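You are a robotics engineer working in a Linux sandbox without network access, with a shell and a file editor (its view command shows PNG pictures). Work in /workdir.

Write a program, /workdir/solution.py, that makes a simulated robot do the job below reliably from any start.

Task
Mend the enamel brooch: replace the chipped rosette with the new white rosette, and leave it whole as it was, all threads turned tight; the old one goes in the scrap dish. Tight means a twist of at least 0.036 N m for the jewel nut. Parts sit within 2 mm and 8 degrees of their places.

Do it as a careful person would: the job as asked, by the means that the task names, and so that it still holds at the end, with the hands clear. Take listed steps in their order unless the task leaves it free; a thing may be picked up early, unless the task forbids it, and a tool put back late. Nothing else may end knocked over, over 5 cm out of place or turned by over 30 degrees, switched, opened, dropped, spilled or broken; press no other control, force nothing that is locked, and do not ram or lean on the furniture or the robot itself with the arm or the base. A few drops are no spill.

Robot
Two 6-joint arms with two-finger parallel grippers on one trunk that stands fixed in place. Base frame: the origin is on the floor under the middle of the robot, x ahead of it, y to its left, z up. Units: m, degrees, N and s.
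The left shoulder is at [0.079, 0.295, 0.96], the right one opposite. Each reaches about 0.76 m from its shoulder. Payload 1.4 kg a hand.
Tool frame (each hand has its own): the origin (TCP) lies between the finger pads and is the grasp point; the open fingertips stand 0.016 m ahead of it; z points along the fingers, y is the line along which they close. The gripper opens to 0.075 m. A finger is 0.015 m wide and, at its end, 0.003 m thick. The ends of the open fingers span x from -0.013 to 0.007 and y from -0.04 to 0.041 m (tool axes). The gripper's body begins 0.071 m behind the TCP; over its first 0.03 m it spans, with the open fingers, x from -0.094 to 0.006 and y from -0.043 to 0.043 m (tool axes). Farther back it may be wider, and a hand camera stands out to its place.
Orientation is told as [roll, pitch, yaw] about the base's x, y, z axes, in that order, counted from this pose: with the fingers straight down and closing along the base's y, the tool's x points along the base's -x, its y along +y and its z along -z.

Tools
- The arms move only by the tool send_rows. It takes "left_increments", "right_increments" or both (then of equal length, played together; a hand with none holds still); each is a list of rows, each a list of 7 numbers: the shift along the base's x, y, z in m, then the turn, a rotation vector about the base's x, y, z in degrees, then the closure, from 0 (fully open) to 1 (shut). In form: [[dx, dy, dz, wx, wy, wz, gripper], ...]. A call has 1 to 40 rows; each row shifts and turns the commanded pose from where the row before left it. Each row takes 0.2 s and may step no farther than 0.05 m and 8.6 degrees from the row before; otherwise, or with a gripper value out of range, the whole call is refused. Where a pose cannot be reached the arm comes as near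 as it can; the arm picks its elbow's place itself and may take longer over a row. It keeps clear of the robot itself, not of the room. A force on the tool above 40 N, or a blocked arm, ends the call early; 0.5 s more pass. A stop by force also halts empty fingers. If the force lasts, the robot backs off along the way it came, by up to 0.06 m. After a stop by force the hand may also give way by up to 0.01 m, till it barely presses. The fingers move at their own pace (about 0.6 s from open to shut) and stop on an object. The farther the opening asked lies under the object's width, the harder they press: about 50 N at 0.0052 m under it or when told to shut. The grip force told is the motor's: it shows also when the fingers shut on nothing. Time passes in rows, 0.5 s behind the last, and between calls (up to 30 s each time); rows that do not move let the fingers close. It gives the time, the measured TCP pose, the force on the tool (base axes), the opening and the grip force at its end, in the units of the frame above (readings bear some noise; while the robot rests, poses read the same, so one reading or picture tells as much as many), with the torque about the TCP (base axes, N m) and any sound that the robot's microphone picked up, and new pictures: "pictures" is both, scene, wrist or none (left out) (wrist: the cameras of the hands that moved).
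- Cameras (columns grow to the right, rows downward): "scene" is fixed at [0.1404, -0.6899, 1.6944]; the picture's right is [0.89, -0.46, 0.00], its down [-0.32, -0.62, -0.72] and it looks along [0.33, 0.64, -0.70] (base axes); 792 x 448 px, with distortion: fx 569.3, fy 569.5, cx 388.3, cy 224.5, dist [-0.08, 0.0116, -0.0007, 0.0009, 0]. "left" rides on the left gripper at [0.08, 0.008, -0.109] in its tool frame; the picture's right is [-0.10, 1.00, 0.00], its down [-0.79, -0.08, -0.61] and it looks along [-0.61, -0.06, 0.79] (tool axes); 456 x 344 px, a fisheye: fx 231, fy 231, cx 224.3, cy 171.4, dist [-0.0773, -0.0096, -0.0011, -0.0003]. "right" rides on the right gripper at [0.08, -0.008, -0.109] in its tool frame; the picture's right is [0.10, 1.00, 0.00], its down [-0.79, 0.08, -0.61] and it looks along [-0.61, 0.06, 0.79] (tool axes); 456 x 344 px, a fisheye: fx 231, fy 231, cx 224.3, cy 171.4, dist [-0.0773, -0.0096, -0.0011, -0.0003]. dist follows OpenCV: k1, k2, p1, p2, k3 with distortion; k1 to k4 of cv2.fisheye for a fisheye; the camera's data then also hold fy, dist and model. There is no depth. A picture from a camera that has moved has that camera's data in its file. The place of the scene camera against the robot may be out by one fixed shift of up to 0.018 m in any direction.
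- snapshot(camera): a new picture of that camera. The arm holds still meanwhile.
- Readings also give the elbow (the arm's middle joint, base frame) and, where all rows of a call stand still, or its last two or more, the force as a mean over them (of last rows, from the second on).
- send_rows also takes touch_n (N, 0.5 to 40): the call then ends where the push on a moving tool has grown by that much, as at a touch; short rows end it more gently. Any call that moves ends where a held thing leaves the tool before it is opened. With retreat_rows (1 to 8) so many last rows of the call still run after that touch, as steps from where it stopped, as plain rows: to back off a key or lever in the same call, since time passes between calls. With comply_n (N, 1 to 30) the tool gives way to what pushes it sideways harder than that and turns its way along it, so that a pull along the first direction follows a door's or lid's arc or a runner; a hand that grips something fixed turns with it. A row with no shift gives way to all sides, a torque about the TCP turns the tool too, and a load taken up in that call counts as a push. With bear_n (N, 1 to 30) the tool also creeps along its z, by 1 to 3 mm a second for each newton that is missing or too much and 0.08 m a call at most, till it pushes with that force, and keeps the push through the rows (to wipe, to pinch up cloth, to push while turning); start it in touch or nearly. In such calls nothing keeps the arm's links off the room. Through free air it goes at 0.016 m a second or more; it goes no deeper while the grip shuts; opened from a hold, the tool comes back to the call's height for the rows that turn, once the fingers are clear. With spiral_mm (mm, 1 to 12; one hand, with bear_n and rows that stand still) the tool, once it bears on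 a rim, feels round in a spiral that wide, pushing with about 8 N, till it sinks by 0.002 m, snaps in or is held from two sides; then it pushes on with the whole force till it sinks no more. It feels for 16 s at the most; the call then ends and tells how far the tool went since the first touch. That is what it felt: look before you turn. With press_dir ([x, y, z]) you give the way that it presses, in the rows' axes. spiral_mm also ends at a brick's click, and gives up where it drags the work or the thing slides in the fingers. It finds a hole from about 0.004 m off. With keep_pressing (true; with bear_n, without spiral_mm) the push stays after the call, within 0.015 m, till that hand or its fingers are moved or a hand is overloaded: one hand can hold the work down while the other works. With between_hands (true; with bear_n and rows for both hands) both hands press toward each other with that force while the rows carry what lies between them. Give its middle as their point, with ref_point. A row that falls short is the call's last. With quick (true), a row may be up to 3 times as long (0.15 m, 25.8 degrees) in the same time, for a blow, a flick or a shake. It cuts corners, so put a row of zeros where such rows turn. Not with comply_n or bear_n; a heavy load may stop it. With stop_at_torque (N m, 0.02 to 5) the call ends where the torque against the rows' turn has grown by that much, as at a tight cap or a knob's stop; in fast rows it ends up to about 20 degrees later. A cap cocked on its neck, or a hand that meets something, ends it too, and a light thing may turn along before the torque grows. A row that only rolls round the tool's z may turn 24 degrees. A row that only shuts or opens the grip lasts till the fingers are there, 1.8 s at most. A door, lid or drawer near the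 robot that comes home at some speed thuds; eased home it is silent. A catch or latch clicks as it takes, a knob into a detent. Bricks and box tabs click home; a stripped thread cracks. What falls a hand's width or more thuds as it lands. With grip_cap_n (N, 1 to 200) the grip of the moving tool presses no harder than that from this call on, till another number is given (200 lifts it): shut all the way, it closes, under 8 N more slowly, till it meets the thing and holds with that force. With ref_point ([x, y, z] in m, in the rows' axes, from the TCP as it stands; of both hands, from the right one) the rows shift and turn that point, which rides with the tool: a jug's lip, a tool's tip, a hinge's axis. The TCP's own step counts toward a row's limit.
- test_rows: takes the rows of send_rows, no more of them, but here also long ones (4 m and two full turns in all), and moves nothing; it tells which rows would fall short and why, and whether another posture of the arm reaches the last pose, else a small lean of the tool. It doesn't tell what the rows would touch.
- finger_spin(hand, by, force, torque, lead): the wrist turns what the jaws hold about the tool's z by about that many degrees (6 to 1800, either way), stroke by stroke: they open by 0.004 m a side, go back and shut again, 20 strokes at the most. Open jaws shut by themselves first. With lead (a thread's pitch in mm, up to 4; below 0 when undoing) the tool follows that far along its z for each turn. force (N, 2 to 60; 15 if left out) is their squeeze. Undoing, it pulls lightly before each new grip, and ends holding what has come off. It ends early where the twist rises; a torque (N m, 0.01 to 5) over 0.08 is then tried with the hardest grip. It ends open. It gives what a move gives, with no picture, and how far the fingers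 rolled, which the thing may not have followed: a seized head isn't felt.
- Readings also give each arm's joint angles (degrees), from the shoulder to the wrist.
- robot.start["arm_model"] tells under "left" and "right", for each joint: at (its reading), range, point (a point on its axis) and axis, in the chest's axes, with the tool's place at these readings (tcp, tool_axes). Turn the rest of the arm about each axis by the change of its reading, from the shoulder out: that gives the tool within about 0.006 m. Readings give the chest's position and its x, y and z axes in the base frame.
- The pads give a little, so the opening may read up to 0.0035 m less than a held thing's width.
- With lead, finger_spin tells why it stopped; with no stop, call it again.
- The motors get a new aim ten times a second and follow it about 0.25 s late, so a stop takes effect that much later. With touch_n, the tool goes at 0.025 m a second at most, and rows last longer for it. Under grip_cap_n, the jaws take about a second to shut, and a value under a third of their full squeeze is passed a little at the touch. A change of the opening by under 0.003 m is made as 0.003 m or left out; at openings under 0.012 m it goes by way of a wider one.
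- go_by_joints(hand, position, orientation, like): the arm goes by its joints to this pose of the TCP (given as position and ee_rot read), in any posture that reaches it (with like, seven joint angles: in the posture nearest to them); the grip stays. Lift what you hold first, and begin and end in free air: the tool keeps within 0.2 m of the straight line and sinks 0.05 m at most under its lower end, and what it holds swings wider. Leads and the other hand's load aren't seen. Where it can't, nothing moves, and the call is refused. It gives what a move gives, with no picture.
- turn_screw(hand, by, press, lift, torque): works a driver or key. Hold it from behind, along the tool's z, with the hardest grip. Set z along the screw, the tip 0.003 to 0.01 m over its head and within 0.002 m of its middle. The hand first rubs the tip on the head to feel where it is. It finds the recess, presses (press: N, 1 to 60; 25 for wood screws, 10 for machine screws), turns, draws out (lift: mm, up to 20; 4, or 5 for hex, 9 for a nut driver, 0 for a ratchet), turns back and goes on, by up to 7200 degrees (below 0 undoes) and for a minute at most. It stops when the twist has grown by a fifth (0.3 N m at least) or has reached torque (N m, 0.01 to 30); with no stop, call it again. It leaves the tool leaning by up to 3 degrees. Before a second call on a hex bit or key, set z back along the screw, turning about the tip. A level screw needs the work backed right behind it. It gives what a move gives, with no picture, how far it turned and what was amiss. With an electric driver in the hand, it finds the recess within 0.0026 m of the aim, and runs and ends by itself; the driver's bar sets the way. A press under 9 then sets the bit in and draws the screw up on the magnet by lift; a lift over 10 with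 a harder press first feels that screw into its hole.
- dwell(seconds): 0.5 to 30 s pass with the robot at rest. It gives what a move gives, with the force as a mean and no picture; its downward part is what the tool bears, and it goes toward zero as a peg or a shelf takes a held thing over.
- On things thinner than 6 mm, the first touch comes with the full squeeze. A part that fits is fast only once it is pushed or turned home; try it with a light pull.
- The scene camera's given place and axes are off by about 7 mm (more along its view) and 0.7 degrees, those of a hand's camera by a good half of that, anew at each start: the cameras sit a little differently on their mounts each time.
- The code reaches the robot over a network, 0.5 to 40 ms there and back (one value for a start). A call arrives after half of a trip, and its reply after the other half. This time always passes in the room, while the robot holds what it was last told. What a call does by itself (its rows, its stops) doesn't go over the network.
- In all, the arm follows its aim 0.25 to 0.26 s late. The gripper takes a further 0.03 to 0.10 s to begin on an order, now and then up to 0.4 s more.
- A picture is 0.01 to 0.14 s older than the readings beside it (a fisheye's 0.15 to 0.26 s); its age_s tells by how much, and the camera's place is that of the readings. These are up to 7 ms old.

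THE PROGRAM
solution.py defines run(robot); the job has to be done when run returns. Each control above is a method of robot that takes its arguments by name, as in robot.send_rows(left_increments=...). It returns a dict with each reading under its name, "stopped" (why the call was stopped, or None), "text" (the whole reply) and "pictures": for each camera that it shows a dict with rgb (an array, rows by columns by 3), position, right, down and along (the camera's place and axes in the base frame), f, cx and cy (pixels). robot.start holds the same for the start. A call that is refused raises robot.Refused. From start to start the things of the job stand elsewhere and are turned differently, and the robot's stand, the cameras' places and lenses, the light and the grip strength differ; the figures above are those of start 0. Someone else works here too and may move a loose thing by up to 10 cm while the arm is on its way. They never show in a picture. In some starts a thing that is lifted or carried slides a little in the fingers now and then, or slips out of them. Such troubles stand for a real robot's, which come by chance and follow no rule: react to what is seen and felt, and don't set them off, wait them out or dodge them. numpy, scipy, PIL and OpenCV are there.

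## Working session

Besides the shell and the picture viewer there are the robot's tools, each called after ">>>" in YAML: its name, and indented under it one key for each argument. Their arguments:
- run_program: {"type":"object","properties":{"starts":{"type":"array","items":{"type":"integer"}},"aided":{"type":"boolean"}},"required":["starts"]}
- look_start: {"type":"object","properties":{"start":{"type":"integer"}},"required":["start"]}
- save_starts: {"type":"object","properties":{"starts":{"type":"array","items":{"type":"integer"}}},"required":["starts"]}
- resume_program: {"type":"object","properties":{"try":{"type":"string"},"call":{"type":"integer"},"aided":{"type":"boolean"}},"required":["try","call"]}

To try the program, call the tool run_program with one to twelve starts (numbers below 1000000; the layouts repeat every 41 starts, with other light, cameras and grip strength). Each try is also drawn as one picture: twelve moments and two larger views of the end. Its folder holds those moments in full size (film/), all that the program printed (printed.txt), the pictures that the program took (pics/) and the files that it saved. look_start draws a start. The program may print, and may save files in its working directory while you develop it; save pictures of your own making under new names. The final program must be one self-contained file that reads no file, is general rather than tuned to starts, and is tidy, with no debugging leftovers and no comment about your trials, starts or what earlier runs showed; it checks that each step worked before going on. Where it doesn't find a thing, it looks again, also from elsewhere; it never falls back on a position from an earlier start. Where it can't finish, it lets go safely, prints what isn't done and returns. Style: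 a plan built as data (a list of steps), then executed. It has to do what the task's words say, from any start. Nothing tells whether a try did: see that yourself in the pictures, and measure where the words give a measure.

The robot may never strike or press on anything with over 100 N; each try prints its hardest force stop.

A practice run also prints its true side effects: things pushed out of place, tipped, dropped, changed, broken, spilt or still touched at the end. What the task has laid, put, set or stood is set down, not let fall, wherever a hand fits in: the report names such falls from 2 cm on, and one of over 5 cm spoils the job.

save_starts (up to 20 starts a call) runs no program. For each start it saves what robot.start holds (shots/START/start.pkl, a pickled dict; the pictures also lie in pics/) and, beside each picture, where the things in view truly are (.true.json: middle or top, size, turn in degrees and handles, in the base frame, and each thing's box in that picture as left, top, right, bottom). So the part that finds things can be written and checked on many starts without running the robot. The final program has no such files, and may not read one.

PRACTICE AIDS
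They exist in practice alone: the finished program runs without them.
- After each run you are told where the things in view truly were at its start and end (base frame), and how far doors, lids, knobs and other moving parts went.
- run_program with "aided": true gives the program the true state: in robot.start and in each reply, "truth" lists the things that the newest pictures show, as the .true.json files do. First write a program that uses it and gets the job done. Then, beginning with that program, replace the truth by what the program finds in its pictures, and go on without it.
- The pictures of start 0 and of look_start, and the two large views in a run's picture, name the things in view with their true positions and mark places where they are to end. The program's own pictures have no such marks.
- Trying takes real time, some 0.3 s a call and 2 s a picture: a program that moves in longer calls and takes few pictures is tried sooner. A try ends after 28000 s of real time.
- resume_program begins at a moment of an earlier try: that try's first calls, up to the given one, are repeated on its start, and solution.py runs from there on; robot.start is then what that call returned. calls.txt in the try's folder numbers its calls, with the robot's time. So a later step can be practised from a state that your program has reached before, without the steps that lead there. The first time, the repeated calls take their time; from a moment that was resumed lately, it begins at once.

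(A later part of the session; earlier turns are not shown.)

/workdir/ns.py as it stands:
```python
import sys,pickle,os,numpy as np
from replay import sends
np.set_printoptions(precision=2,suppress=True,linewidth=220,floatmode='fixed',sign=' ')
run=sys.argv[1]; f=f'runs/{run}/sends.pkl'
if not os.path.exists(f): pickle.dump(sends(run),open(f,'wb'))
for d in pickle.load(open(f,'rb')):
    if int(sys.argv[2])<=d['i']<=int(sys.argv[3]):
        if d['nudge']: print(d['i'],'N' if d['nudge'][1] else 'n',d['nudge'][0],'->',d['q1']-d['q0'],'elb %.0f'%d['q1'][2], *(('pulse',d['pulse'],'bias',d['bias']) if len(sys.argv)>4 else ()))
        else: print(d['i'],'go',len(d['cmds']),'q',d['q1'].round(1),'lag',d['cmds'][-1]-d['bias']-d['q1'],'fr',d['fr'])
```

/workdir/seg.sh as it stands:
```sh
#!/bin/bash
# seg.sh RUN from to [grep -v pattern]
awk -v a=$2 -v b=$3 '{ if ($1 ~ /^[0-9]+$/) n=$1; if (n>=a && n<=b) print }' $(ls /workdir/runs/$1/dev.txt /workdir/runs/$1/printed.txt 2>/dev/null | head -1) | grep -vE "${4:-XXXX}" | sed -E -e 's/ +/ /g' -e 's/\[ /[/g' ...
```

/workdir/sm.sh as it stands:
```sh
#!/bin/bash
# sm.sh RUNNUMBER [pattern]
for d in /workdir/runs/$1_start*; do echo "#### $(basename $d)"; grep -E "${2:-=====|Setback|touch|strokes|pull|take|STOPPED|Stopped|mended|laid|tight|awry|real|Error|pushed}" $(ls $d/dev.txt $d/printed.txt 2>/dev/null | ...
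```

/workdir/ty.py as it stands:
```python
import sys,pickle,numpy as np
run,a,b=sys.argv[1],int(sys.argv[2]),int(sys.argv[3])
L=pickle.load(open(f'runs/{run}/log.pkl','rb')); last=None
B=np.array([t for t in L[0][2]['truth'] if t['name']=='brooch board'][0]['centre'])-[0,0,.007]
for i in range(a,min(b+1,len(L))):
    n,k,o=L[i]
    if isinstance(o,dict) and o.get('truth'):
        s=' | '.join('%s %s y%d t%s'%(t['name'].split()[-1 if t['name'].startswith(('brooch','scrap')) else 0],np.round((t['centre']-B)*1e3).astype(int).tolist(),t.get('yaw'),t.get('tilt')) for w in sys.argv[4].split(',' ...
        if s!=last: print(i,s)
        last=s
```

>>> run_program:
  starts: [7,10,13,16,19,24,1,20]
  aided: true

```text
start 7: the program ran to its end; ended at 1110 s after 780 calls; force stops 0; side effects: none; picture: runs/028_start7/film.png
truly, at the start (base frame, m): new white rosette middle [0.368, 0.025, 0.77], turned -80.0 degrees; pink rosette middle [0.408, -0.07, 0.794], turned -90.0 degrees; yellow rosette middle [0.408, -0.07, 0.8], turned -90.0 degrees; jewel nut middle [0.408, -0.07, 0.809], turned -90.0 degrees; chipped rosette middle [0.408, -0.07, 0.789], turned -90.0 degrees; scrap dish top [0.428, -0.23, 0.763], turned 180.0 degrees; scrap dish middle [0.428, -0.23, 0.768], turned -90.0 degrees; brooch back middle [0.397, -0.07, 0.791], turned -90.0 degrees; brooch board middle [0.408, -0.07, 0.766], turned -90.0 degrees; brooch leaflet middle [0.652, -0.12, 0.883], turned -90.0 degrees; orange earring card middle [0.58, 0.15, 0.753], turned -85.0 degrees; padded mailer middle [0.63, -0.42, 0.757], turned -88.0 degrees
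truly, at the end (base frame, m): new white rosette middle [0.408, -0.07, 0.789], turned -88.0 degrees; pink rosette middle [0.408, -0.07, 0.794], turned -91.0 degrees; yellow rosette middle [0.408, -0.07, 0.8], turned -89.0 degrees; jewel nut middle [0.408, -0.07, 0.809], turned 25.0 degrees; chipped rosette middle [0.431, -0.226, 0.766], turned -109.0 degrees; scrap dish top [0.428, -0.23, 0.763], turned 180.0 degrees; brooch back middle [0.397, -0.07, 0.791], turned -91.0 degrees; brooch board middle [0.408, -0.07, 0.766], turned -90.0 degrees; scrap dish middle [0.428, -0.23, 0.768], turned -90.0 degrees; brooch leaflet middle [0.652, -0.12, 0.883], turned -90.0 degrees; orange earring card middle [0.58, 0.15, 0.753], turned -85.0 degrees; purple earring card middle [0.665, 0.145, 0.753], turned -94.0 degrees; order slip middle [0.595, 0.42, 0.75], turned -90.0 degrees
truly, parts that move: label printer print button slides from 0 (shut) to 2 (open) mm: -0 at the start, -0 to -0 on the way, -0 at the end; label printer power button slides from 0 (shut) to 2 (open) mm: -0 at the start, -0 to -0 on the way, -0 at the end
The brooch is mended.
real 1424 cpu 19 calls 781

start 10: the program ran to its end; ended at 1005 s after 912 calls; force stops 0; side effects: none; picture: runs/028_start10/film.png
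truly, at the start (base frame, m): new white rosette middle [0.468, 0.125, 0.77], turned -80.0 degrees; pink rosette middle [0.508, 0.03, 0.794], turned -90.0 degrees; yellow rosette middle [0.508, 0.03, 0.8], turned -90.0 degrees; jewel nut middle [0.508, 0.03, 0.809], turned -90.0 degrees; chipped rosette middle [0.508, 0.03, 0.789], turned -90.0 degrees; scrap dish top [0.528, -0.13, 0.763], turned 180.0 degrees; brooch back middle [0.497, 0.03, 0.791], turned -90.0 degrees; brooch board middle [0.508, 0.03, 0.766], turned -90.0 degrees; scrap dish middle [0.528, -0.13, 0.768], turned -90.0 degrees
truly, at the end (base frame, m): new white rosette middle [0.548, 0.067, 0.775], turned -86.0 degrees; pink rosette middle [0.523, 0.24, 0.762], turned -91.0 degrees; yellow rosette middle [0.433, 0.06, 0.762], turned -91.0 degrees; jewel nut middle [0.443, -0.032, 0.765], turned -15.0 degrees; chipped rosette middle [0.532, -0.124, 0.766], turned -117.0 degrees; scrap dish top [0.528, -0.13, 0.763], turned 180.0 degrees; brooch back middle [0.497, 0.03, 0.791], turned -90.0 degrees; brooch board middle [0.508, 0.03, 0.766], turned -90.0 degrees; scrap dish middle [0.528, -0.13, 0.768], turned -90.0 degrees; brooch leaflet middle [0.736, -0.024, 0.883], turned -91.0 degrees; orange earring card middle [0.68, 0.25, 0.753], turned -85.0 degrees; purple earring card middle [0.765, 0.245, 0.753], turned -94.0 degrees; padded mailer middle [0.73, -0.32, 0.757], turned -88.0 degrees
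truly, parts that move: earring drawer slides from 0 (shut) to 392 (open) mm: 0 at the start, 0 to 0 on the way, 0 at the end; label printer power button slides from 0 (shut) to 2 (open) mm: -0 at the start, -0 to -0 on the way, -0 at the end
Setback: the hand does not get to its place
Setback: stopped in row 2 (left hand): the held thing left the tool; the commanded pose is now the measured one
Stopped, as the new rosette is not to be seen. Not done: put the new rosette on the post; put the pink rosette on the post; put the yellow rosette on the post; start the jewel nut on its thread; turn the jewel nut tight; check the brooch and take the hand clear.
real 1198 cpu 21 calls 913

start 13: the program ran to its end; ended at 1901 s after 1590 calls; force stops 0; side effects: none; picture: runs/028_start13/film.png
truly, at the start (base frame, m): new white rosette middle [0.468, 0.025, 0.77], turned -80.0 degrees; pink rosette middle [0.508, -0.07, 0.794], turned -90.0 degrees; yellow rosette middle [0.508, -0.07, 0.8], turned -90.0 degrees; jewel nut middle [0.508, -0.07, 0.809], turned -90.0 degrees; chipped rosette middle [0.508, -0.07, 0.789], turned -90.0 degrees; scrap dish top [0.528, -0.23, 0.763], turned 180.0 degrees; brooch back middle [0.497, -0.07, 0.791], turned -90.0 degrees; brooch board middle [0.508, -0.07, 0.766], turned -90.0 degrees; scrap dish middle [0.528, -0.23, 0.768], turned -90.0 degrees
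truly, at the end (base frame, m): new white rosette middle [0.508, -0.07, 0.789], turned -127.0 degrees; pink rosette middle [0.508, -0.07, 0.794], turned -151.0 degrees; yellow rosette middle [0.509, -0.07, 0.8], turned -153.0 degrees; jewel nut middle [0.508, -0.07, 0.809], turned 72.0 degrees; chipped rosette middle [0.528, -0.231, 0.766], turned -112.0 degrees; scrap dish top [0.528, -0.23, 0.763], turned 180.0 degrees; brooch back middle [0.497, -0.07, 0.791], turned -91.0 degrees; brooch board middle [0.508, -0.07, 0.766], turned -90.0 degrees; scrap dish middle [0.528, -0.23, 0.768], turned -90.0 degrees; brooch leaflet middle [0.752, -0.12, 0.883], turned -90.0 degrees; orange earring card middle [0.68, 0.15, 0.753], turned -85.0 degrees
truly, parts that move: postal scale tare button slides from 0 (shut) to 2 (open) mm: -0 at the start, -0 to -0 on the way, -0 at the end
Setback: the jewel nut has slid in the fingers
Setback: stopped in row 2 (right hand): the held thing left the tool; the commanded pose is now the measured one
The brooch is mended.
real 2356 cpu 33 calls 1591

start 16: the program ran to its end; ended at 1472 s after 1128 calls; force stops 0; side effects: none; picture: runs/028_start16/film.png
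truly, at the start (base frame, m): new white rosette middle [0.318, 0.025, 0.77], turned -80.0 degrees; pink rosette middle [0.358, -0.07, 0.794], turned -90.0 degrees; yellow rosette middle [0.358, -0.07, 0.8], turned -90.0 degrees; jewel nut middle [0.358, -0.07, 0.809], turned -90.0 degrees; chipped rosette middle [0.358, -0.07, 0.789], turned -90.0 degrees; scrap dish top [0.378, -0.23, 0.763], turned 180.0 degrees; scrap dish middle [0.378, -0.23, 0.768], turned -90.0 degrees; brooch back middle [0.347, -0.07, 0.791], turned -90.0 degrees; brooch board middle [0.358, -0.07, 0.766], turned -90.0 degrees; brooch leaflet middle [0.602, -0.12, 0.883], turned -90.0 degrees; orange earring card middle [0.53, 0.15, 0.753], turned -85.0 degrees; padded mailer middle [0.58, -0.42, 0.757], turned -88.0 degrees; purple earring card middle [0.615, 0.145, 0.753], turned -94.0 degrees
truly, at the end (base frame, m): new white rosette middle [0.358, -0.07, 0.789], turned -88.0 degrees; pink rosette middle [0.358, -0.07, 0.794], turned -89.0 degrees; yellow rosette middle [0.358, -0.07, 0.8], turned -91.0 degrees; jewel nut middle [0.358, -0.07, 0.809], turned 20.0 degrees; chipped rosette middle [0.375, -0.228, 0.766], turned -108.0 degrees; scrap dish top [0.378, -0.23, 0.763], turned 180.0 degrees; brooch back middle [0.347, -0.07, 0.791], turned -89.0 degrees; brooch board middle [0.358, -0.07, 0.766], turned -90.0 degrees; scrap dish middle [0.378, -0.23, 0.768], turned -90.0 degrees; brooch leaflet middle [0.602, -0.12, 0.883], turned -90.0 degrees; orange earring card middle [0.53, 0.15, 0.753], turned -85.0 degrees; order slip middle [0.545, 0.42, 0.75], turned -90.0 degrees; purple earring card middle [0.615, 0.145, 0.753], turned -94.0 degrees; thank you card middle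 [0.6, 0.275, 0.75], turned -94.0 degrees; flower brooch middle [0.54, 0.53, 0.754], turned 180.0 degrees
truly, parts that move: label printer power button slides from 0 (shut) to 2 (open) mm: -0 at the start, -0 to -0 on the way, -0 at the end; postal scale tare button slides from 0 (shut) to 2 (open) mm: -0 at the start, -0 to -0 on the way, -0 at the end; label printer print button slides from 0 (shut) to 2 (open) mm: -0 at the start, -0 to -0 on the way, -0 at the end
The brooch is mended.
real 1841 cpu 28 calls 1129

start 19: the program ran to its end; ended at 1279 s after 952 calls; force stops 0; side effects: none; picture: runs/028_start19/film.png
truly, at the start (base frame, m): new white rosette middle [0.318, 0.075, 0.77], turned -80.0 degrees; pink rosette middle [0.358, -0.02, 0.794], turned -90.0 degrees; yellow rosette middle [0.358, -0.02, 0.8], turned -90.0 degrees; jewel nut middle [0.358, -0.02, 0.809], turned -90.0 degrees; chipped rosette middle [0.358, -0.02, 0.789], turned -90.0 degrees; scrap dish top [0.378, -0.18, 0.763], turned 180.0 degrees; scrap dish middle [0.378, -0.18, 0.768], turned -90.0 degrees; brooch back middle [0.347, -0.02, 0.791], turned -90.0 degrees; brooch board middle [0.358, -0.02, 0.766], turned -90.0 degrees; brooch leaflet middle [0.594, -0.071, 0.883], turned -88.0 degrees; padded mailer middle [0.58, -0.37, 0.757], turned -88.0 degrees; orange earring card middle [0.53, 0.2, 0.753], turned -85.0 degrees; scarf middle [0.414, -0.594, 0.773], its own corners [[0.385, -0.621, 0.755], [0.335, -0.68, 0.797], [0.347, -0.508, 0.75], [0.449, -0.491, 0.75]], 23% lying open
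truly, at the end (base frame, m): new white rosette middle [0.358, -0.02, 0.789], turned -87.0 degrees; pink rosette middle [0.359, -0.02, 0.794], turned -88.0 degrees; yellow rosette middle [0.358, -0.021, 0.8], turned -89.0 degrees; jewel nut middle [0.358, -0.02, 0.809], turned 32.0 degrees; chipped rosette middle [0.379, -0.176, 0.766], turned -83.0 degrees; scrap dish top [0.378, -0.18, 0.763], turned 180.0 degrees; brooch back middle [0.347, -0.021, 0.791], turned -89.0 degrees; brooch board middle [0.358, -0.02, 0.766], turned -90.0 degrees; scrap dish middle [0.378, -0.18, 0.768], turned -90.0 degrees; brooch leaflet middle [0.594, -0.071, 0.883], turned -88.0 degrees; orange earring card middle [0.53, 0.2, 0.753], turned -85.0 degrees; purple earring card middle [0.615, 0.195, 0.753], turned -94.0 degrees; order slip middle [0.545, 0.47, 0.75], turned -90.0 degrees; thank you card middle [0.6, 0.325, 0.75], turned -94.0 degrees
truly, parts that move: postal scale tare button slides from 0 (shut) to 2 (open) mm: -0 at the start, -0 to -0 on the way, -0 at the end
The brooch is mended.
real 1666 cpu 22 calls 953

start 24: the program ran to its end; ended at 1259 s after 1142 calls; force stops 0; side effects: none; picture: runs/028_start24/film.png
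truly, at the start (base frame, m): new white rosette middle [0.518, 0.225, 0.77], turned -80.0 degrees; pink rosette middle [0.558, 0.13, 0.794], turned -90.0 degrees; yellow rosette middle [0.558, 0.13, 0.8], turned -90.0 degrees; jewel nut middle [0.558, 0.13, 0.809], turned -90.0 degrees; chipped rosette middle [0.558, 0.13, 0.789], turned -90.0 degrees; scrap dish top [0.578, -0.03, 0.763], turned 180.0 degrees; brooch back middle [0.547, 0.13, 0.791], turned -90.0 degrees; brooch board middle [0.558, 0.13, 0.766], turned -90.0 degrees; scrap dish middle [0.578, -0.03, 0.768], turned -90.0 degrees
truly, at the end (base frame, m): new white rosette middle [0.559, 0.13, 0.789], turned -84.0 degrees; pink rosette middle [0.559, 0.13, 0.794], turned -90.0 degrees; yellow rosette middle [0.559, 0.13, 0.8], turned -27.0 degrees; jewel nut middle [0.559, 0.13, 0.813], turned -105.0 degrees; chipped rosette middle [0.577, -0.023, 0.766], turned -77.0 degrees; scrap dish top [0.578, -0.03, 0.763], turned 180.0 degrees; brooch back middle [0.547, 0.13, 0.791], turned -90.0 degrees; brooch board middle [0.558, 0.13, 0.766], turned -90.0 degrees; scrap dish middle [0.578, -0.03, 0.768], turned -90.0 degrees; brooch leaflet middle [0.8, 0.082, 0.883], turned -91.0 degrees; orange earring card middle [0.73, 0.35, 0.753], turned -85.0 degrees; purple earring card middle [0.815, 0.345, 0.753], turned -94.0 degrees; scarf middle [0.614, -0.444, 0.773], its own corners [[0.585, -0.471, 0.755], [0.535, -0.53, 0.797], [0.547, -0.358, 0.75], [0.649, -0.341, 0.75]], 23% lying open
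truly, parts that move: postal scale tare button slides from 0 (shut) to 2 (open) mm: -0 at the start, -0 to -0 on the way, -0 at the end
Setback: the hand does not get to its place
Setback: the hand does not get to its place
Setback: the fingers missed the pink rosette
Stopped, as the jewel nut is out of the arm's reach. Not done: turn the jewel nut tight; check the brooch and take the hand clear.
real 1499 cpu 23 calls 1143

start 1: the program ran to its end; ended at 1236 s after 900 calls; force stops 0; side effects: none; picture: runs/028_start1/film.png
truly, at the start (base frame, m): new white rosette middle [0.418, 0.025, 0.77], turned -80.0 degrees; pink rosette middle [0.458, -0.07, 0.794], turned -90.0 degrees; yellow rosette middle [0.458, -0.07, 0.8], turned -90.0 degrees; jewel nut middle [0.458, -0.07, 0.809], turned -90.0 degrees; chipped rosette middle [0.458, -0.07, 0.789], turned -90.0 degrees; scrap dish top [0.478, -0.23, 0.763], turned 180.0 degrees; scrap dish middle [0.478, -0.23, 0.768], turned -90.0 degrees; brooch back middle [0.447, -0.07, 0.791], turned -90.0 degrees; brooch board middle [0.458, -0.07, 0.766], turned -90.0 degrees; brooch leaflet middle [0.702, -0.12, 0.883], turned -90.0 degrees; orange earring card middle [0.63, 0.15, 0.753], turned -85.0 degrees
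truly, at the end (base frame, m): new white rosette middle [0.458, -0.07, 0.789], turned -90.0 degrees; pink rosette middle [0.458, -0.07, 0.794], turned -90.0 degrees; yellow rosette middle [0.459, -0.07, 0.8], turned -93.0 degrees; jewel nut middle [0.458, -0.07, 0.809], turned -8.0 degrees; chipped rosette middle [0.48, -0.233, 0.766], turned -111.0 degrees; scrap dish top [0.478, -0.23, 0.763], turned 180.0 degrees; brooch back middle [0.447, -0.07, 0.791], turned -91.0 degrees; brooch board middle [0.458, -0.07, 0.766], turned -90.0 degrees; scrap dish middle [0.478, -0.23, 0.768], turned -90.0 degrees; brooch leaflet middle [0.702, -0.12, 0.883], turned -90.0 degrees; orange earring card middle [0.63, 0.15, 0.753], turned -85.0 degrees; purple earring card middle [0.715, 0.145, 0.753], turned -94.0 degrees
truly, parts that move: label printer power button slides from 0 (shut) to 2 (open) mm: -0 at the start, -0 to -0 on the way, -0 at the end
The brooch is mended.
real 1575 cpu 24 calls 901

start 20: the program ran to its end; ended at 1385 s after 1115 calls; force stops 0; side effects: none; picture: runs/028_start20/film.png
truly, at the start (base frame, m): new white rosette middle [0.368, 0.125, 0.77], turned -80.0 degrees; pink rosette middle [0.408, 0.03, 0.794], turned -90.0 degrees; yellow rosette middle [0.408, 0.03, 0.8], turned -90.0 degrees; jewel nut middle [0.408, 0.03, 0.809], turned -90.0 degrees; chipped rosette middle [0.408, 0.03, 0.789], turned -90.0 degrees; scrap dish top [0.428, -0.13, 0.763], turned 180.0 degrees; brooch back middle [0.397, 0.03, 0.791], turned -90.0 degrees; brooch board middle [0.408, 0.03, 0.766], turned -90.0 degrees; scrap dish middle [0.428, -0.13, 0.768], turned -90.0 degrees; orange earring card middle [0.58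, 0.25, 0.753], turned -85.0 degrees; brooch leaflet middle [0.645, -0.012, 0.883], turned -92.0 degrees; purple earring card middle [0.665, 0.245, 0.753], turned -94.0 degrees
truly, at the end (base frame, m): new white rosette middle [0.408, 0.03, 0.789], turned -88.0 degrees; pink rosette middle [0.408, 0.03, 0.794], turned -91.0 degrees; yellow rosette middle [0.408, 0.029, 0.8], turned -89.0 degrees; jewel nut middle [0.408, 0.03, 0.809], turned -3.0 degrees; chipped rosette middle [0.424, -0.126, 0.766], turned -35.0 degrees; scrap dish top [0.428, -0.13, 0.763], turned 180.0 degrees; brooch back middle [0.397, 0.03, 0.791], turned -91.0 degrees; brooch board middle [0.408, 0.03, 0.766], turned -90.0 degrees; scrap dish middle [0.428, -0.13, 0.768], turned -90.0 degrees; brooch leaflet middle [0.645, -0.012, 0.883], turned -92.0 degrees; orange earring card middle [0.58, 0.25, 0.753], turned -85.0 degrees; scarf middle [0.464, -0.544, 0.773], its own corners [[0.435, -0.571, 0.755], [0.385, -0.63, 0.797], [0.397, -0.458, 0.75], [0.499, -0.441, 0.75]], 23% lying open; purple earring card middle [0.665, 0.245, 0.753], turned -94.0 degrees
truly, parts that move: postal scale tare button slides from 0 (shut) to 2 (open) mm: -0 at the start, -0 to -0 on the way, -0 at the end
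The brooch is mended.
real 1799 cpu 28 calls 1116
```

```bash
cd /workdir; ./sm.sh 028 "=====|Setback|strokes|pull|STOPPED|Stopped|laid|awry|RECOVER" 70
```

```text
#### 028_start1
0 =choose_arm ;1 =survey ;13 =feel_mat ;29 =lay_aside jewel nut ;29 strokes 10 -61.51 118.49 ;182 pull 4.27 0.4 2.63 0.91 ;187 pull 7.55 0.35 3.34 1.0 ;204 =lay_aside yellow rosette ;255 =lay_aside pink rosette ;309 =scrap chipped rosette ;379 =thread_on new rosette ;440 laid True [-0.48 0.07 0. ] -3.39 ;440 =thread_on pink rosette ;494 laid True [-0.38 0.17 5.6 ] -6.12 ;494 =thread_on yellow rosette ;558 laid True [-0.34 0.31 11.2 ] -7.66 ;558 =screw_on jewel nut ;622 pull 4.36 1.68 0.29 1.0 ;628 =tighten jewel nut ;757 STOPPED stopped in row 21 (right hand): the torque grew by the amo;769 STOPPED stopped in row 9 (right hand): the torque grew by the amou;773 awry [ 3.16 2.57 -3.75] ;795 awry loose [ 2.73 1.43 -4.78] ;820 awry turned [-1.47 -2.37 -8.93] ;856 awry turned [-1.45 -1.88 -0.31] ;878 STOPPED stopped in row 21 (right hand): the torque grew by the amo;893 STOPPED stopped in row 7 (right hand): the torque grew by the amou;897 awry [-0.91 -1.18 1.43] ;897 =inspect ;
#### 028_start10
0 =choose_arm ;1 =survey ;13 =feel_mat ;34 =lay_aside jewel nut ;34 strokes 19 -91.26 28.74 ;Setback: the hand does not get to its place;305 RECOVER ;309 strokes 19 -89.89 30.11 ;562 pull 7.04 8.02 0.32 0.83 ;601 pull 5.86 1.62 4.18 0.59 ;605 pull 7.13 1.67 4.93 0.51 ;627 =lay_aside yellow rosette ;675 =lay_aside pink rosette ;733 =scrap chipped rosette ;824 =thread_on new rosette ;889 STOPPED stopped in row 2 (left hand): the held thing left the tool;Setback: stopped in row 2 (left hand): the held thing left the tool; t;889 RECOVER ;908 RECOVER ;Stopped, as the new rosette is not to be seen. Not done: put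 the new r;
#### 028_start13
0 =choose_arm ;1 =survey ;15 =feel_mat ;34 =lay_aside jewel nut ;34 strokes 16 -43.42 96.58 ;288 pull 3.11 1.4 0.79 0.68 ;293 pull 6.25 0.43 4.07 0.92 ;313 =lay_aside yellow rosette ;358 =lay_aside pink rosette ;422 =scrap chipped rosette ;498 =thread_on new rosette ;580 laid True [ 0.04 -0.26 0. ] -3.19 ;580 =thread_on pink rosette ;652 laid True [-0.12 -0.02 5.6 ] -5.64 ;652 =thread_on yellow rosette ;708 laid True [-0.44 -0.82 11.2 ] -6.17 ;708 =screw_on jewel nut ;Setback: the jewel nut has slid in the fingers;758 RECOVER ;761 pull 5.1 0.4 3.62 0.85 ;765 pull 6.04 0.45 4.58 0.88 ;835 pull 3.29 1.64 0.7 1.0 ;840 =tighten jewel nut ;1089 STOPPED stopped in row 9 (right hand): the torque grew by the amo;1123 STOPPED stopped in row 11 (right hand): the torque grew by the am;1127 awry [-7.2 27.33 8.59] ;1150 awry loose [-8.11 26.2 7.02] ;1175 STOPPED stopped in row 2 (right hand): the held thing left the to;Setback: stopped in row 2 (right hand): the held thing left the tool; ;1175 RECOVER ;1198 STOPPED stopped in row 20 (right hand): the torque grew by the am;1219 STOPPED stopped in row 5 (right hand): the torque grew by the amo;1223 awry [29.94 11.79] ;1244 awry loose [28.61 9.7 ] ;1318 awry turned [ -1.76 -20.23] ;1380 awry turned [ 2.95 -0.24] ;1407 STOPPED stopped in row 18 (right hand): the torque grew by the am;1422 STOPPED stopped in row 4 (right hand): the torque grew by the amo;1426 awry [3.76 0.82] ;1459 awry loose [ 3.64 -0.27] ;1509 awry turned [-2.2 -4.52] ;1546 awry turned [-1. 0.67] ;1568 STOPPED stopped in row 29 (right hand): the torque grew by the am;1583 STOPPED stopped in row 4 (right hand): the torque grew by the amo;1587 awry [0.66 2.09] ;1587 =inspect ;
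#### 028_start16
0 =choose_arm ;1 =survey ;13 =feel_mat ;29 =lay_aside jewel nut ;29 strokes 10 -52.38 127.62 ;210 pull 3.78 2.06 2.73 0.94 ;212 pull 5.99 1.84 3.83 0.79 ;231 =lay_aside yellow rosette ;297 =lay_aside pink rosette ;355 =scrap chipped rosette ;422 =thread_on new rosette ;489 laid True [0.17 0.07 0. ] -4.64 ;489 =thread_on pink rosette ;546 laid True [0.06 0.16 5.6 ] -3.86 ;546 =thread_on yellow rosette ;587 laid True [-0.28 -0.29 11.2 ] -5.34 ;587 =screw_on jewel nut ;641 pull 4.69 1.81 0.44 1.0 ;648 =tighten jewel nut ;806 STOPPED stopped in row 17 (right hand): the torque grew by the amo;816 STOPPED stopped in row 13 (right hand): the torque grew by the amo;820 awry [1.6 4.12 0.97] ;847 awry loose [1.26 3.87 0.4 ] ;869 awry turned [-2.55 0.13 -4.1 ] ;903 awry turned [-2.18 0.04 -1.55] ;929 STOPPED stopped in row 17 (right hand): the torque grew by the amo;939 STOPPED stopped in row 13 (right hand): the torque grew by the amo;943 awry [-5.84 -2.62 -4.03] ;972 awry loose [-5.91 -2.64 -5.07] ;1006 awry turned [-2. 1.06 -0.32] ;1037 awry turned [-2.09 -0.59 -3.2 ] ;1071 awry turned [-2.33 -1. -2.67] ;1112 STOPPED stopped in row 17 (right hand): the torque grew by the am;1121 STOPPED stopped in row 13 (right hand): the torque grew by the am;1125 awry [-1.37 -0.09 1. ] ;1125 =inspect ;
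#### 028_start19
0 =choose_arm ;1 =survey ;13 =feel_mat ;28 =lay_aside jewel nut ;28 strokes 10 -46.63 133.37 ;167 pull 5.16 0.48 2.58 1.0 ;171 pull 7.03 0.49 3.87 0.97 ;189 =lay_aside yellow rosette ;235 =lay_aside pink rosette ;292 =scrap chipped rosette ;352 =thread_on new rosette ;430 laid True [-0.16 -0.64 0. ] -3.64 ;430 =thread_on pink rosette ;521 laid True [0.27 0.01 5.6 ] -4.76 ;521 =thread_on yellow rosette ;591 laid True [-0.85 -0.96 11.2 ] -6.23 ;591 =screw_on jewel nut ;646 pull 5.15 3.06 0.37 1.0 ;653 =tighten jewel nut ;794 STOPPED stopped in row 17 (right hand): the torque grew by the amo;809 STOPPED stopped in row 4 (right hand): the torque grew by the amou;813 awry [-19.64 -15.97 -15.19] ;833 awry loose [-19.93 -15.97 -15.72] ;879 awry turned [-1.77 0.75 1.56] ;912 awry turned [-2.62 -2.07 -1.82] ;935 STOPPED stopped in row 17 (right hand): the torque grew by the amo;945 STOPPED stopped in row 13 (right hand): the torque grew by the amo;949 awry [-1.8 -1.52 -0.71] ;949 =inspect ;
#### 028_start20
0 =choose_arm ;1 =survey ;19 =feel_mat ;37 =lay_aside jewel nut ;37 strokes 10 -128.85 51.15 ;204 pull 2.42 0.54 0.93 0.94 ;207 pull 6.31 0.56 4.11 0.92 ;224 =lay_aside yellow rosette ;283 =lay_aside pink rosette ;358 =scrap chipped rosette ;435 =thread_on new rosette ;507 laid True [0.15 0.21 0. ] -4.04 ;507 =thread_on pink rosette ;565 laid True [-0.21 0.08 5.6 ] -4.68 ;565 =thread_on yellow rosette ;638 laid True [-0.65 0.24 11.2 ] -6.53 ;638 =screw_on jewel nut ;688 pull 4.54 1.68 0.22 1.0 ;693 =tighten jewel nut ;860 STOPPED stopped in row 17 (left hand): the torque grew by the amou;871 STOPPED stopped in row 4 (left hand): the torque grew by the amoun;875 awry [-19.88 -7.02 -20.45] ;894 awry loose [-20. -7.32 -21.11] ;966 awry turned [-1.31 10.63 -2.82]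 ;1023 awry turned [ -3.1 -1.19 -15.08] ;1078 awry turned [-2.05 0.5 -2.46] ;1098 STOPPED stopped in row 17 (left hand): the torque grew by the amo;1108 STOPPED stopped in row 4 (left hand): the torque grew by the amou;1112 awry [-3.4 -0.17 -2.02] ;1112 =inspect ;
#### 028_start24
0 =choose_arm ;1 =survey ;13 =feel_mat ;32 =lay_aside jewel nut ;32 strokes 19 -79.33 40.67 ;Setback: the hand does not get to its place;264 RECOVER ;268 strokes 19 -79.31 40.69 ;462 pull 13.54 9.66 0.08 1.0 ;490 pull 1.31 1.15 0.4 0.87 ;496 pull 6.7 0.41 4.97 0.97 ;512 =lay_aside yellow rosette ;570 =lay_aside pink rosette ;622 =scrap chipped rosette ;713 =thread_on new rosette ;Setback: the hand does not get to its place;789 RECOVER ;906 laid True [-0.04 -0.44 0. ] -6.67 ;906 =thread_on pink rosette ;Setback: the fingers missed the pink rosette;938 RECOVER ;1034 laid True [-0.35 -0.11 5.6 ] -4.6 ;1034 =thread_on yellow rosette ;1083 laid True [-0.86 0.77 11.2 ] -6.68 ;1083 =screw_on jewel nut ;1128 pull 18.76 11.02 0.32 0.85 ;1138 =tighten jewel nut ;1138 RECOVER ;Stopped, as the jewel nut is out of the arm's reach. Not done: turn th;
#### 028_start7
0 =choose_arm ;1 =survey ;13 =feel_mat ;30 =lay_aside jewel nut ;30 strokes 10 -56.03 123.97 ;177 pull 4.83 0.57 1.6 0.88 ;181 pull 7.07 0.61 3.96 0.97 ;197 =lay_aside yellow rosette ;242 =lay_aside pink rosette ;299 =scrap chipped rosette ;358 =thread_on new rosette ;422 laid True [-0.02 0.1 0. ] -3.12 ;422 =thread_on pink rosette ;496 laid True [-0.26 -0.04 5.6 ] -3.8 ;496 =thread_on yellow rosette ;551 laid True [-0.7 -0.13 11.2 ] -5.76 ;551 =screw_on jewel nut ;601 pull 3.75 2.3 0.48 1.0 ;608 =tighten jewel nut ;763 STOPPED stopped in row 17 (right hand): the torque grew by the amo;773 STOPPED stopped in row 4 (right hand): the torque grew by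 the amou;777 awry [-3.03 -0.17 -2.14] ;777 =inspect ;
```

```bash
cd /workdir; ./seg.sh 028_start10 270 312 "fit (back|yellow|pink)" 190; python3 ns.py 028_start10 270 312
```

```text
273 look True 1.00 tip [-0.96 1.52 48.62] tilt 18.1 yaw -88.9 open 36.1 jump [0.93 -1.5 1.69] 
273 miss [0.83 -1.26 1.48 -0.97 -1.42 -0.53] 
278 look True 1.00 tip [-2.24 1.71 47.78] tilt 17.9 yaw -90.0 open 36.1 jump [-1.05 1.01 -2. ] 
278 miss [2.79 -0.79 2.33 -1.12 -1.16 0.6 ] 
283 look True 1.00 tip [-0.08 2.19 51.22] tilt 18.4 yaw -89.8 open 36.1 jump [1.3 -0.19 0.87] 
283 miss [-0.17 -1.89 -1.11 -0.58 -0.9 0.27] 
288 look True 1.00 tip [-1.71 0.42 51.5 ] tilt 18.0 yaw -90.0 open 36.1 jump [0.11 -1.52 0.68] 
288 miss [1.57 -0.1 -1.39 -1. -1.08 0.53] 
293 look True 1.00 tip [0.29 1.69 60.32] tilt 17.9 yaw -89.9 open 36.1 jump [1.62 0.08 0.4 ] 
293 miss [-0.5 -1.01 -10.22 -1.14 -0.84 0.35] 
301 look True 1.00 tip [-0.07 0.29 51.3 ] tilt 18.2 yaw -89.9 open 36.1 jump [-0.31 -0.31 0.06] 
301 miss [-0.24 -0.02 -1.19 -0.81 -1.04 0.41] 
Setback: the hand does not get to its place
305 RECOVER 
 jewel [0 0 52] y-147 t0 | yellow [0 0 41] y-87 t0 | pink [0 0 35] y-87 t0 | chipped [0 0 30] y-86 t0 | new [-40 95 11] y-80 t0 | back [-11 0 32] y-90 t0
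309 fit jewel nut [0.27 -0.03 45.55] yaw -0.0 tilt 0.0 share 0.857 
309 strokes 19 -89.89 30.11 
311 look True 0.99 tip [2.28 -0.58 74.13] tilt 19.2 yaw -88.0 open 36.1 jump [1.41 0.02 -1.22] 
311 miss [-1.91 1.12 -10.03 0.2 0.36 -0.31] 
270 N [ 0.35  0.00  0.00  0.00  0.43  1.29] -> [ 0.32 -0.03  0.08 -0.01  0.25  0.97] elb 45
271 N [ 0.00  0.00  0.00  0.22  0.06 -0.27] -> [-0.07  0.02 -0.00  0.01  0.19 -0.18] elb 45
272 N [ 0.00  0.00  0.00  0.00 -0.23  0.64] -> [-0.05 -0.00 -0.00 -0.00 -0.15  0.70] elb 45
274 N [ 0.22 -0.22  0.00  0.00  0.00 -1.08] -> [ 0.05 -0.48 -0.12  0.08 -0.04 -1.20] elb 45
275 N [ 0.00  0.47  0.00  0.00 -0.17  0.00] -> [ 0.17  0.00  0.39 -0.10 -0.12  0.08] elb 45
276 N [ 0.00  0.33  0.00 -0.13  0.30  0.00] -> [-0.02  0.15 -0.21 -0.09  0.26  0.02] elb 45
277 N [ 0.00  0.22  0.00  0.00  0.00  0.00] -> [ 0.00  0.07  1.40 -0.39  0.01  0.02] elb 46
279 N [-0.36 -0.38  0.00 -0.54  0.00  0.37] -> [-0.22 -0.65  0.04 -0.69 -0.01  0.40] elb 46
280 N [-0.15  0.26  0.00  0.00  0.00  0.40] -> [-0.24  0.60 -0.42 -0.00 -0.00  0.38] elb 46
281 N [ 0.00 -0.35  0.00  0.37 -0.30 -0.41] -> [-0.01 -0.65  0.03  0.76 -0.22 -0.41] elb 46
282 N [ 0.00  0.41  0.00 -0.51 -0.12 -0.10] -> [ 0.06  0.17 -0.08 -0.14 -0.12 -0.34] elb 46
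284 N [ 0.36  0.20  0.00 -0.26  0.00  0.00] -> [ 0.47  0.12 -0.13 -0.31 -0.02  0.04] elb 46
285 N [ 0.00  0.15  0.00  0.00  0.51  0.72] -> [-0.11  1.39 -1.28  0.18  0.40  0.43] elb 44
286 N [ 0.00 -0.61  0.00  1.02  0.00 -0.28] -> [-0.01 -0.29 -0.12  0.92 -0.06 -0.18] elb 44
287 N [ 0.00 -0.33  0.00  0.23  0.00 -0.11] -> [-0.05 -0.77  0.51  0.10 -0.01 -0.24] elb 45
289 N [-0.19  0.29  0.00 -0.43  0.00  0.00] -> [-0.19  0.39  0.01 -0.35  0.05  0.05] elb 45
290 N [ 0.00 -0.23  0.00  0.00 -0.13 -0.23] -> [ 0.07 -0.27 -1.21 -0.07 -0.20 -0.04] elb 44
291 N [ 0.00  0.00  0.00  1.31  0.00  0.00] -> [ 0.03  0.11 -1.30  2.20 -0.04 -0.01] elb 42
292 N [ 0.00  0.00  0.00  0.42  0.37  0.00] -> [ 0.09  0.02  0.13  0.34  0.41  0.01] elb 42
294 N [ 0.00  0.53  0.00 -0.37 -0.44  0.00] -> [-0.02  0.52  0.97 -0.67 -0.31 -0.00] elb 43
295 N [ 0.00  0.00  0.00 -0.63 -0.18  0.00] -> [-0.07  0.08  0.23 -0.63 -0.30  0.01] elb 44
296 N [ 0.00  0.00  0.00 -0.27  0.28  0.00] -> [-0.05 -0.03 -0.03 -0.03  0.18 -0.01] elb 44
297 N [ 0.00  0.11  0.00 -0.26  0.09  0.00] -> [ 0.07  1.11 -0.48 -0.01  0.08  0.04] elb 43
298 N [ 0.00 -0.58  0.00 -0.19  0.00  0.00] -> [ 0.01 -0.47  0.38 -0.31 -0.07 -0.03] elb 44
299 N [ 0.00 -0.45  0.00  0.00  0.11  0.00] -> [ 0.11 -0.93  0.96 -0.13  0.28  0.02] elb 44
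300 N [ 0.00 -0.15  0.00 -0.45 -0.32  0.00] -> [-0.01 -0.00 -0.65 -0.06 -0.29  0.02] elb 44
302 N [ 0.00  0.24  0.00  0.00 -0.08 -0.14] -> [ 0.02  1.19 -1.32  0.19 -0.08 -0.05] elb 42
303 N [ 0.00 -0.38  0.00  0.86  0.22  0.00] -> [ 0.01 -0.56  1.52  0.10  0.22 -0.03] elb 44
304 N [ 0.00 -0.46  0.00 -0.43  0.00  0.00] -> [-0.04 -0.43  0.71 -1.06 -0.02  0.01] elb 45
305 N [ 0.00 -0.45  0.00  0.00  0.00  0.73] -> [ 0.00 -0.84  0.98 -0.37 -0.00  0.86] elb 46
306 go 3 q [ 29.40  61.80  45.70  62.90  71.20 -60.60] lag [-0.05  0.26 -0.49  0.20 -0.01 -0.07] fr [ 0.46  1.38  0.50  0.80  0.83  0.88]
307 go 7 q [ 29.30  61.50  39.90  68.30  71.20 -60.60] lag [ 0.02  0.40  0.48 -0.15 -0.09 -0.04] fr [ 0.46  1.38  0.50  0.80  0.83  0.88]
308 go 19 q [ 32.30  58.60  36.90  72.80  90.30  14.20] lag [ 0.02 -0.30  1.62 -0.88 -0.08  0.12] fr [ 0.46  1.38  0.41  0.77  0.83  0.88]
310 go 19 q [ 29.20  58.30  46.90  62.50  71.40 -59.30] lag [ 0.05 -0.03  0.87 -0.12  0.09 -0.28] fr [ 0.46  1.32  0.41  0.59  0.81  0.90]
312 N [ 0.00  0.51  0.00  0.42  0.00 -0.26] -> [-0.01 -0.04 -0.00  0.30 -0.00 -0.29] elb 47
```

```bash
cd /workdir; ./seg.sh 028_start10 845 912 "fit (back|yellow|pink)" 190; python3 ty.py 028_start10 850 912 "new"
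```

```text
848 look True 0.96 tip [-38.43 93.4 13.23] tilt 13.2 yaw -12.4 open 74.4 jump [-0.47 -0.5 -0.21] 
848 fit new rosette [-39.52 94.65 7.98] yaw 10.1 tilt 0.3 share 0.986 
848 miss [-1.09 1.24 -0.61 -0.6 -0.68 -0.09] 
850 look True 0.97 tip [-39.54 94.57 13.13] tilt 12.9 yaw -12.4 open 74.4 jump [0.39 0.18 -0.21] 
850 fit new rosette [-39.51 94.71 7.98] yaw 10.0 tilt 0.2 share 0.986 
850 miss [0.03 0.15 -0.51 -0.91 -0.92 -0.21] 
852 look True 0.99 tip [-39.57 94.54 13.23] tilt 12.9 yaw -12.4 open 52.8 jump [-0.02 -0.14 -0.1 ] 
852 fit new rosette [-39.04 94.57 7.95] yaw 10.9 tilt 1.0 share 0.909 
855 look True 0.97 tip [1.11 -1.92 72.58] tilt 13.2 yaw -19.3 open 52.8 jump [0.55 -0.8 1.41] 
855 fit new rosette [1.51 -2.1 67.24] yaw 3.8 tilt 2.2 share 0.926 in hand [0.8 -0.08 5.29] 
855 miss [-0.71 1.54 -16.3 0.1 -0.97 0.02] 
866 look True 1.00 tip [0.98 -0.04 55.55] tilt 12.3 yaw -18.8 open 52.8 jump [1.87 0.58 2.8 ] 
866 fit new rosette [1.3 -0.05 50.2 ] yaw 4.4 tilt 3.5 share 0.982 in hand [0.83 -0.02 5.3 ] 
866 miss [-0.61 -0.5 0.77 -1.12 -2.45 -0.57] 
871 look True 0.99 tip [0.23 -1.12 60.87] tilt 12.7 yaw -19.1 open 52.8 jump [-1.51 -0.52 -1.85] 
871 fit new rosette [0.59 -1.09 55.53] yaw 4.2 tilt 3.1 share 0.964 in hand [0.84 -0.02 5.29] 
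871 miss [-0.5 1.45 -4.54 -1.67 -2.25 -0.3 ] 
877 look True 0.98 tip [0.35 0.08 54.64] tilt 12.8 yaw -18.4 open 52.8 jump [-0.16 0.43 0.55] 
877 fit new rosette [0.75 0.17 49.3 ] yaw 5.1 tilt 3.3 share 0.982 in hand [0.82 0.01 5.29] 
877 miss [-0.75 0.14 1.7 -2.08 -2.28 -1.14] 
882 look True 0.99 tip [-3.4 1.85 53.99] tilt 12.2 yaw -19.2 open 52.8 jump [-0.29 -0.09 0.86] 
882 fit new rosette [-3.09 1.94 48.65] yaw 4.2 tilt 3.8 share 0.982 in hand [0.86 -0.01 5.28] 
882 miss [2.99 -1.61 2.36 -2.32 -2.95 -0.38] 
887 look True 0.98 tip [-0.38 -0.28 57.84] tilt 13.5 yaw -18.8 open 52.8 jump [0.41 -0.12 0.21] 
887 fit new rosette [0.06 -0.27 52.51] yaw 4.6 tilt 2.4 share 0.964 in hand [0.83 -0.01 5.28] 
887 miss [-0.13 0.65 -1.51 -1.49 -1.82 -0.7 ] 
889 STOPPED stopped in row 2 (left hand): the held thing left the tool; the commanded pose is now the measured one
 TEXT 889 stopped in row 2 (left hand): the held thing left the tool; the commanded pose is now the measured one
Setback: stopped in row 2 (left hand): the held thing left the tool; the commanded pose is now the measured one
889 RECOVER 
 jewel [-65 -62 6] y-15 t0 | yellow [-75 30 3] y-91 t0 | pink [15 210 3] y-91 t0 | chipped [24 -154 7] y-117 t0 | new [40 37 16] y-86 t29 | back [-11 0 32] y-90 t0
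896 look True 0.97 tip [-28.12 -0.66 109.59] tilt 10.4 yaw -16.6 open 26.8 jump [-0.2 0.14 0.26] 
898 look True 1.00 tip [-47.31 -0.92 162.99] tilt 11.0 yaw -17.1 open 26.8 jump [-1.19 -0.46 -1.77] 
900 look True 1.00 tip [-51.52 -100.76 126.41] tilt 29.5 yaw -21.8 open 26.8 jump [0.57 -0.42 -0.35] 
902 look True 1.00 tip [-47.88 98.27 132.76] tilt 0.9 yaw -12.0 open 26.8 jump [-2.4 0.35 -0.26] 
904 look True 1.00 tip [28.41 60.88 119.03] tilt 19.5 yaw -12.0 open 26.8 jump [1.62 -0.51 0.29] 
906 look True 1.00 tip [34.34 -63.71 125. ] tilt 31.3 yaw -17.4 open 26.8 jump [0.51 -0.01 0.35] 
908 look True 0.99 tip [-118.27 1.62 132.74] tilt 0.3 yaw -19.9 open 26.8 jump [-0.56 0.3 -0. ] 
908 RECOVER 
 jewel [-65 -62 6] y-15 t0 | yellow [-75 30 3] y-91 t0 | pink [15 210 3] y-91 t0 | chipped [24 -154 7] y-117 t0 | new [40 37 16] y-86 t29 | back [-11 0 32] y-90 t0
Stopped, as the new rosette is not to be seen. Not done: put the new rosette on the post; put the pink rosette on the post; put the yellow rosette on the post; start the jewel nut on its thr
real 1198 cpu 21 calls 913
850 new [-40, 95, 11] y-80 t0
851 new [-39, 94, 11] y-79 t3
853 new [-39, 94, 72] y-79 t4
854 new [1, -2, 70] y-86 t4
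856 new [0, 0, 67] y-86 t4
857 new [3, -2, 64] y-86 t4
858 new [-1, 1, 64] y-86 t5
859 new [2, -1, 62] y-86 t5
860 new [1, 0, 65] y-86 t5
861 new [1, 0, 53] y-86 t5
862 new [0, 0, 52] y-86 t6
864 new [-2, 2, 52] y-86 t6
865 new [3, -1, 57] y-86 t5
867 new [0, 1, 50] y-86 t5
868 new [0, -2, 53] y-86 t5
869 new [2, -3, 57] y-86 t4
870 new [0, -1, 59] y-86 t5
872 new [5, -3, 65] y-86 t4
873 new [-1, 1, 60] y-86 t5
874 new [-3, 2, 52] y-86 t6
875 new [0, 1, 52] y-85 t5
876 new [0, 0, 53] y-85 t5
878 new [2, -1, 63] y-86 t4
879 new [1, -1, 67] y-86 t4
880 new [-1, 0, 61] y-86 t5
881 new [-4, 2, 52] y-86 t6
883 new [-1, 0, 55] y-86 t5
884 new [-2, 0, 52] y-86 t5
885 new [0, -1, 59] y-86 t4
886 new [0, -1, 57] y-85 t4
888 new [1, -1, 57] y-85 t4
889 new [40, 37, 16] y-86 t29
```

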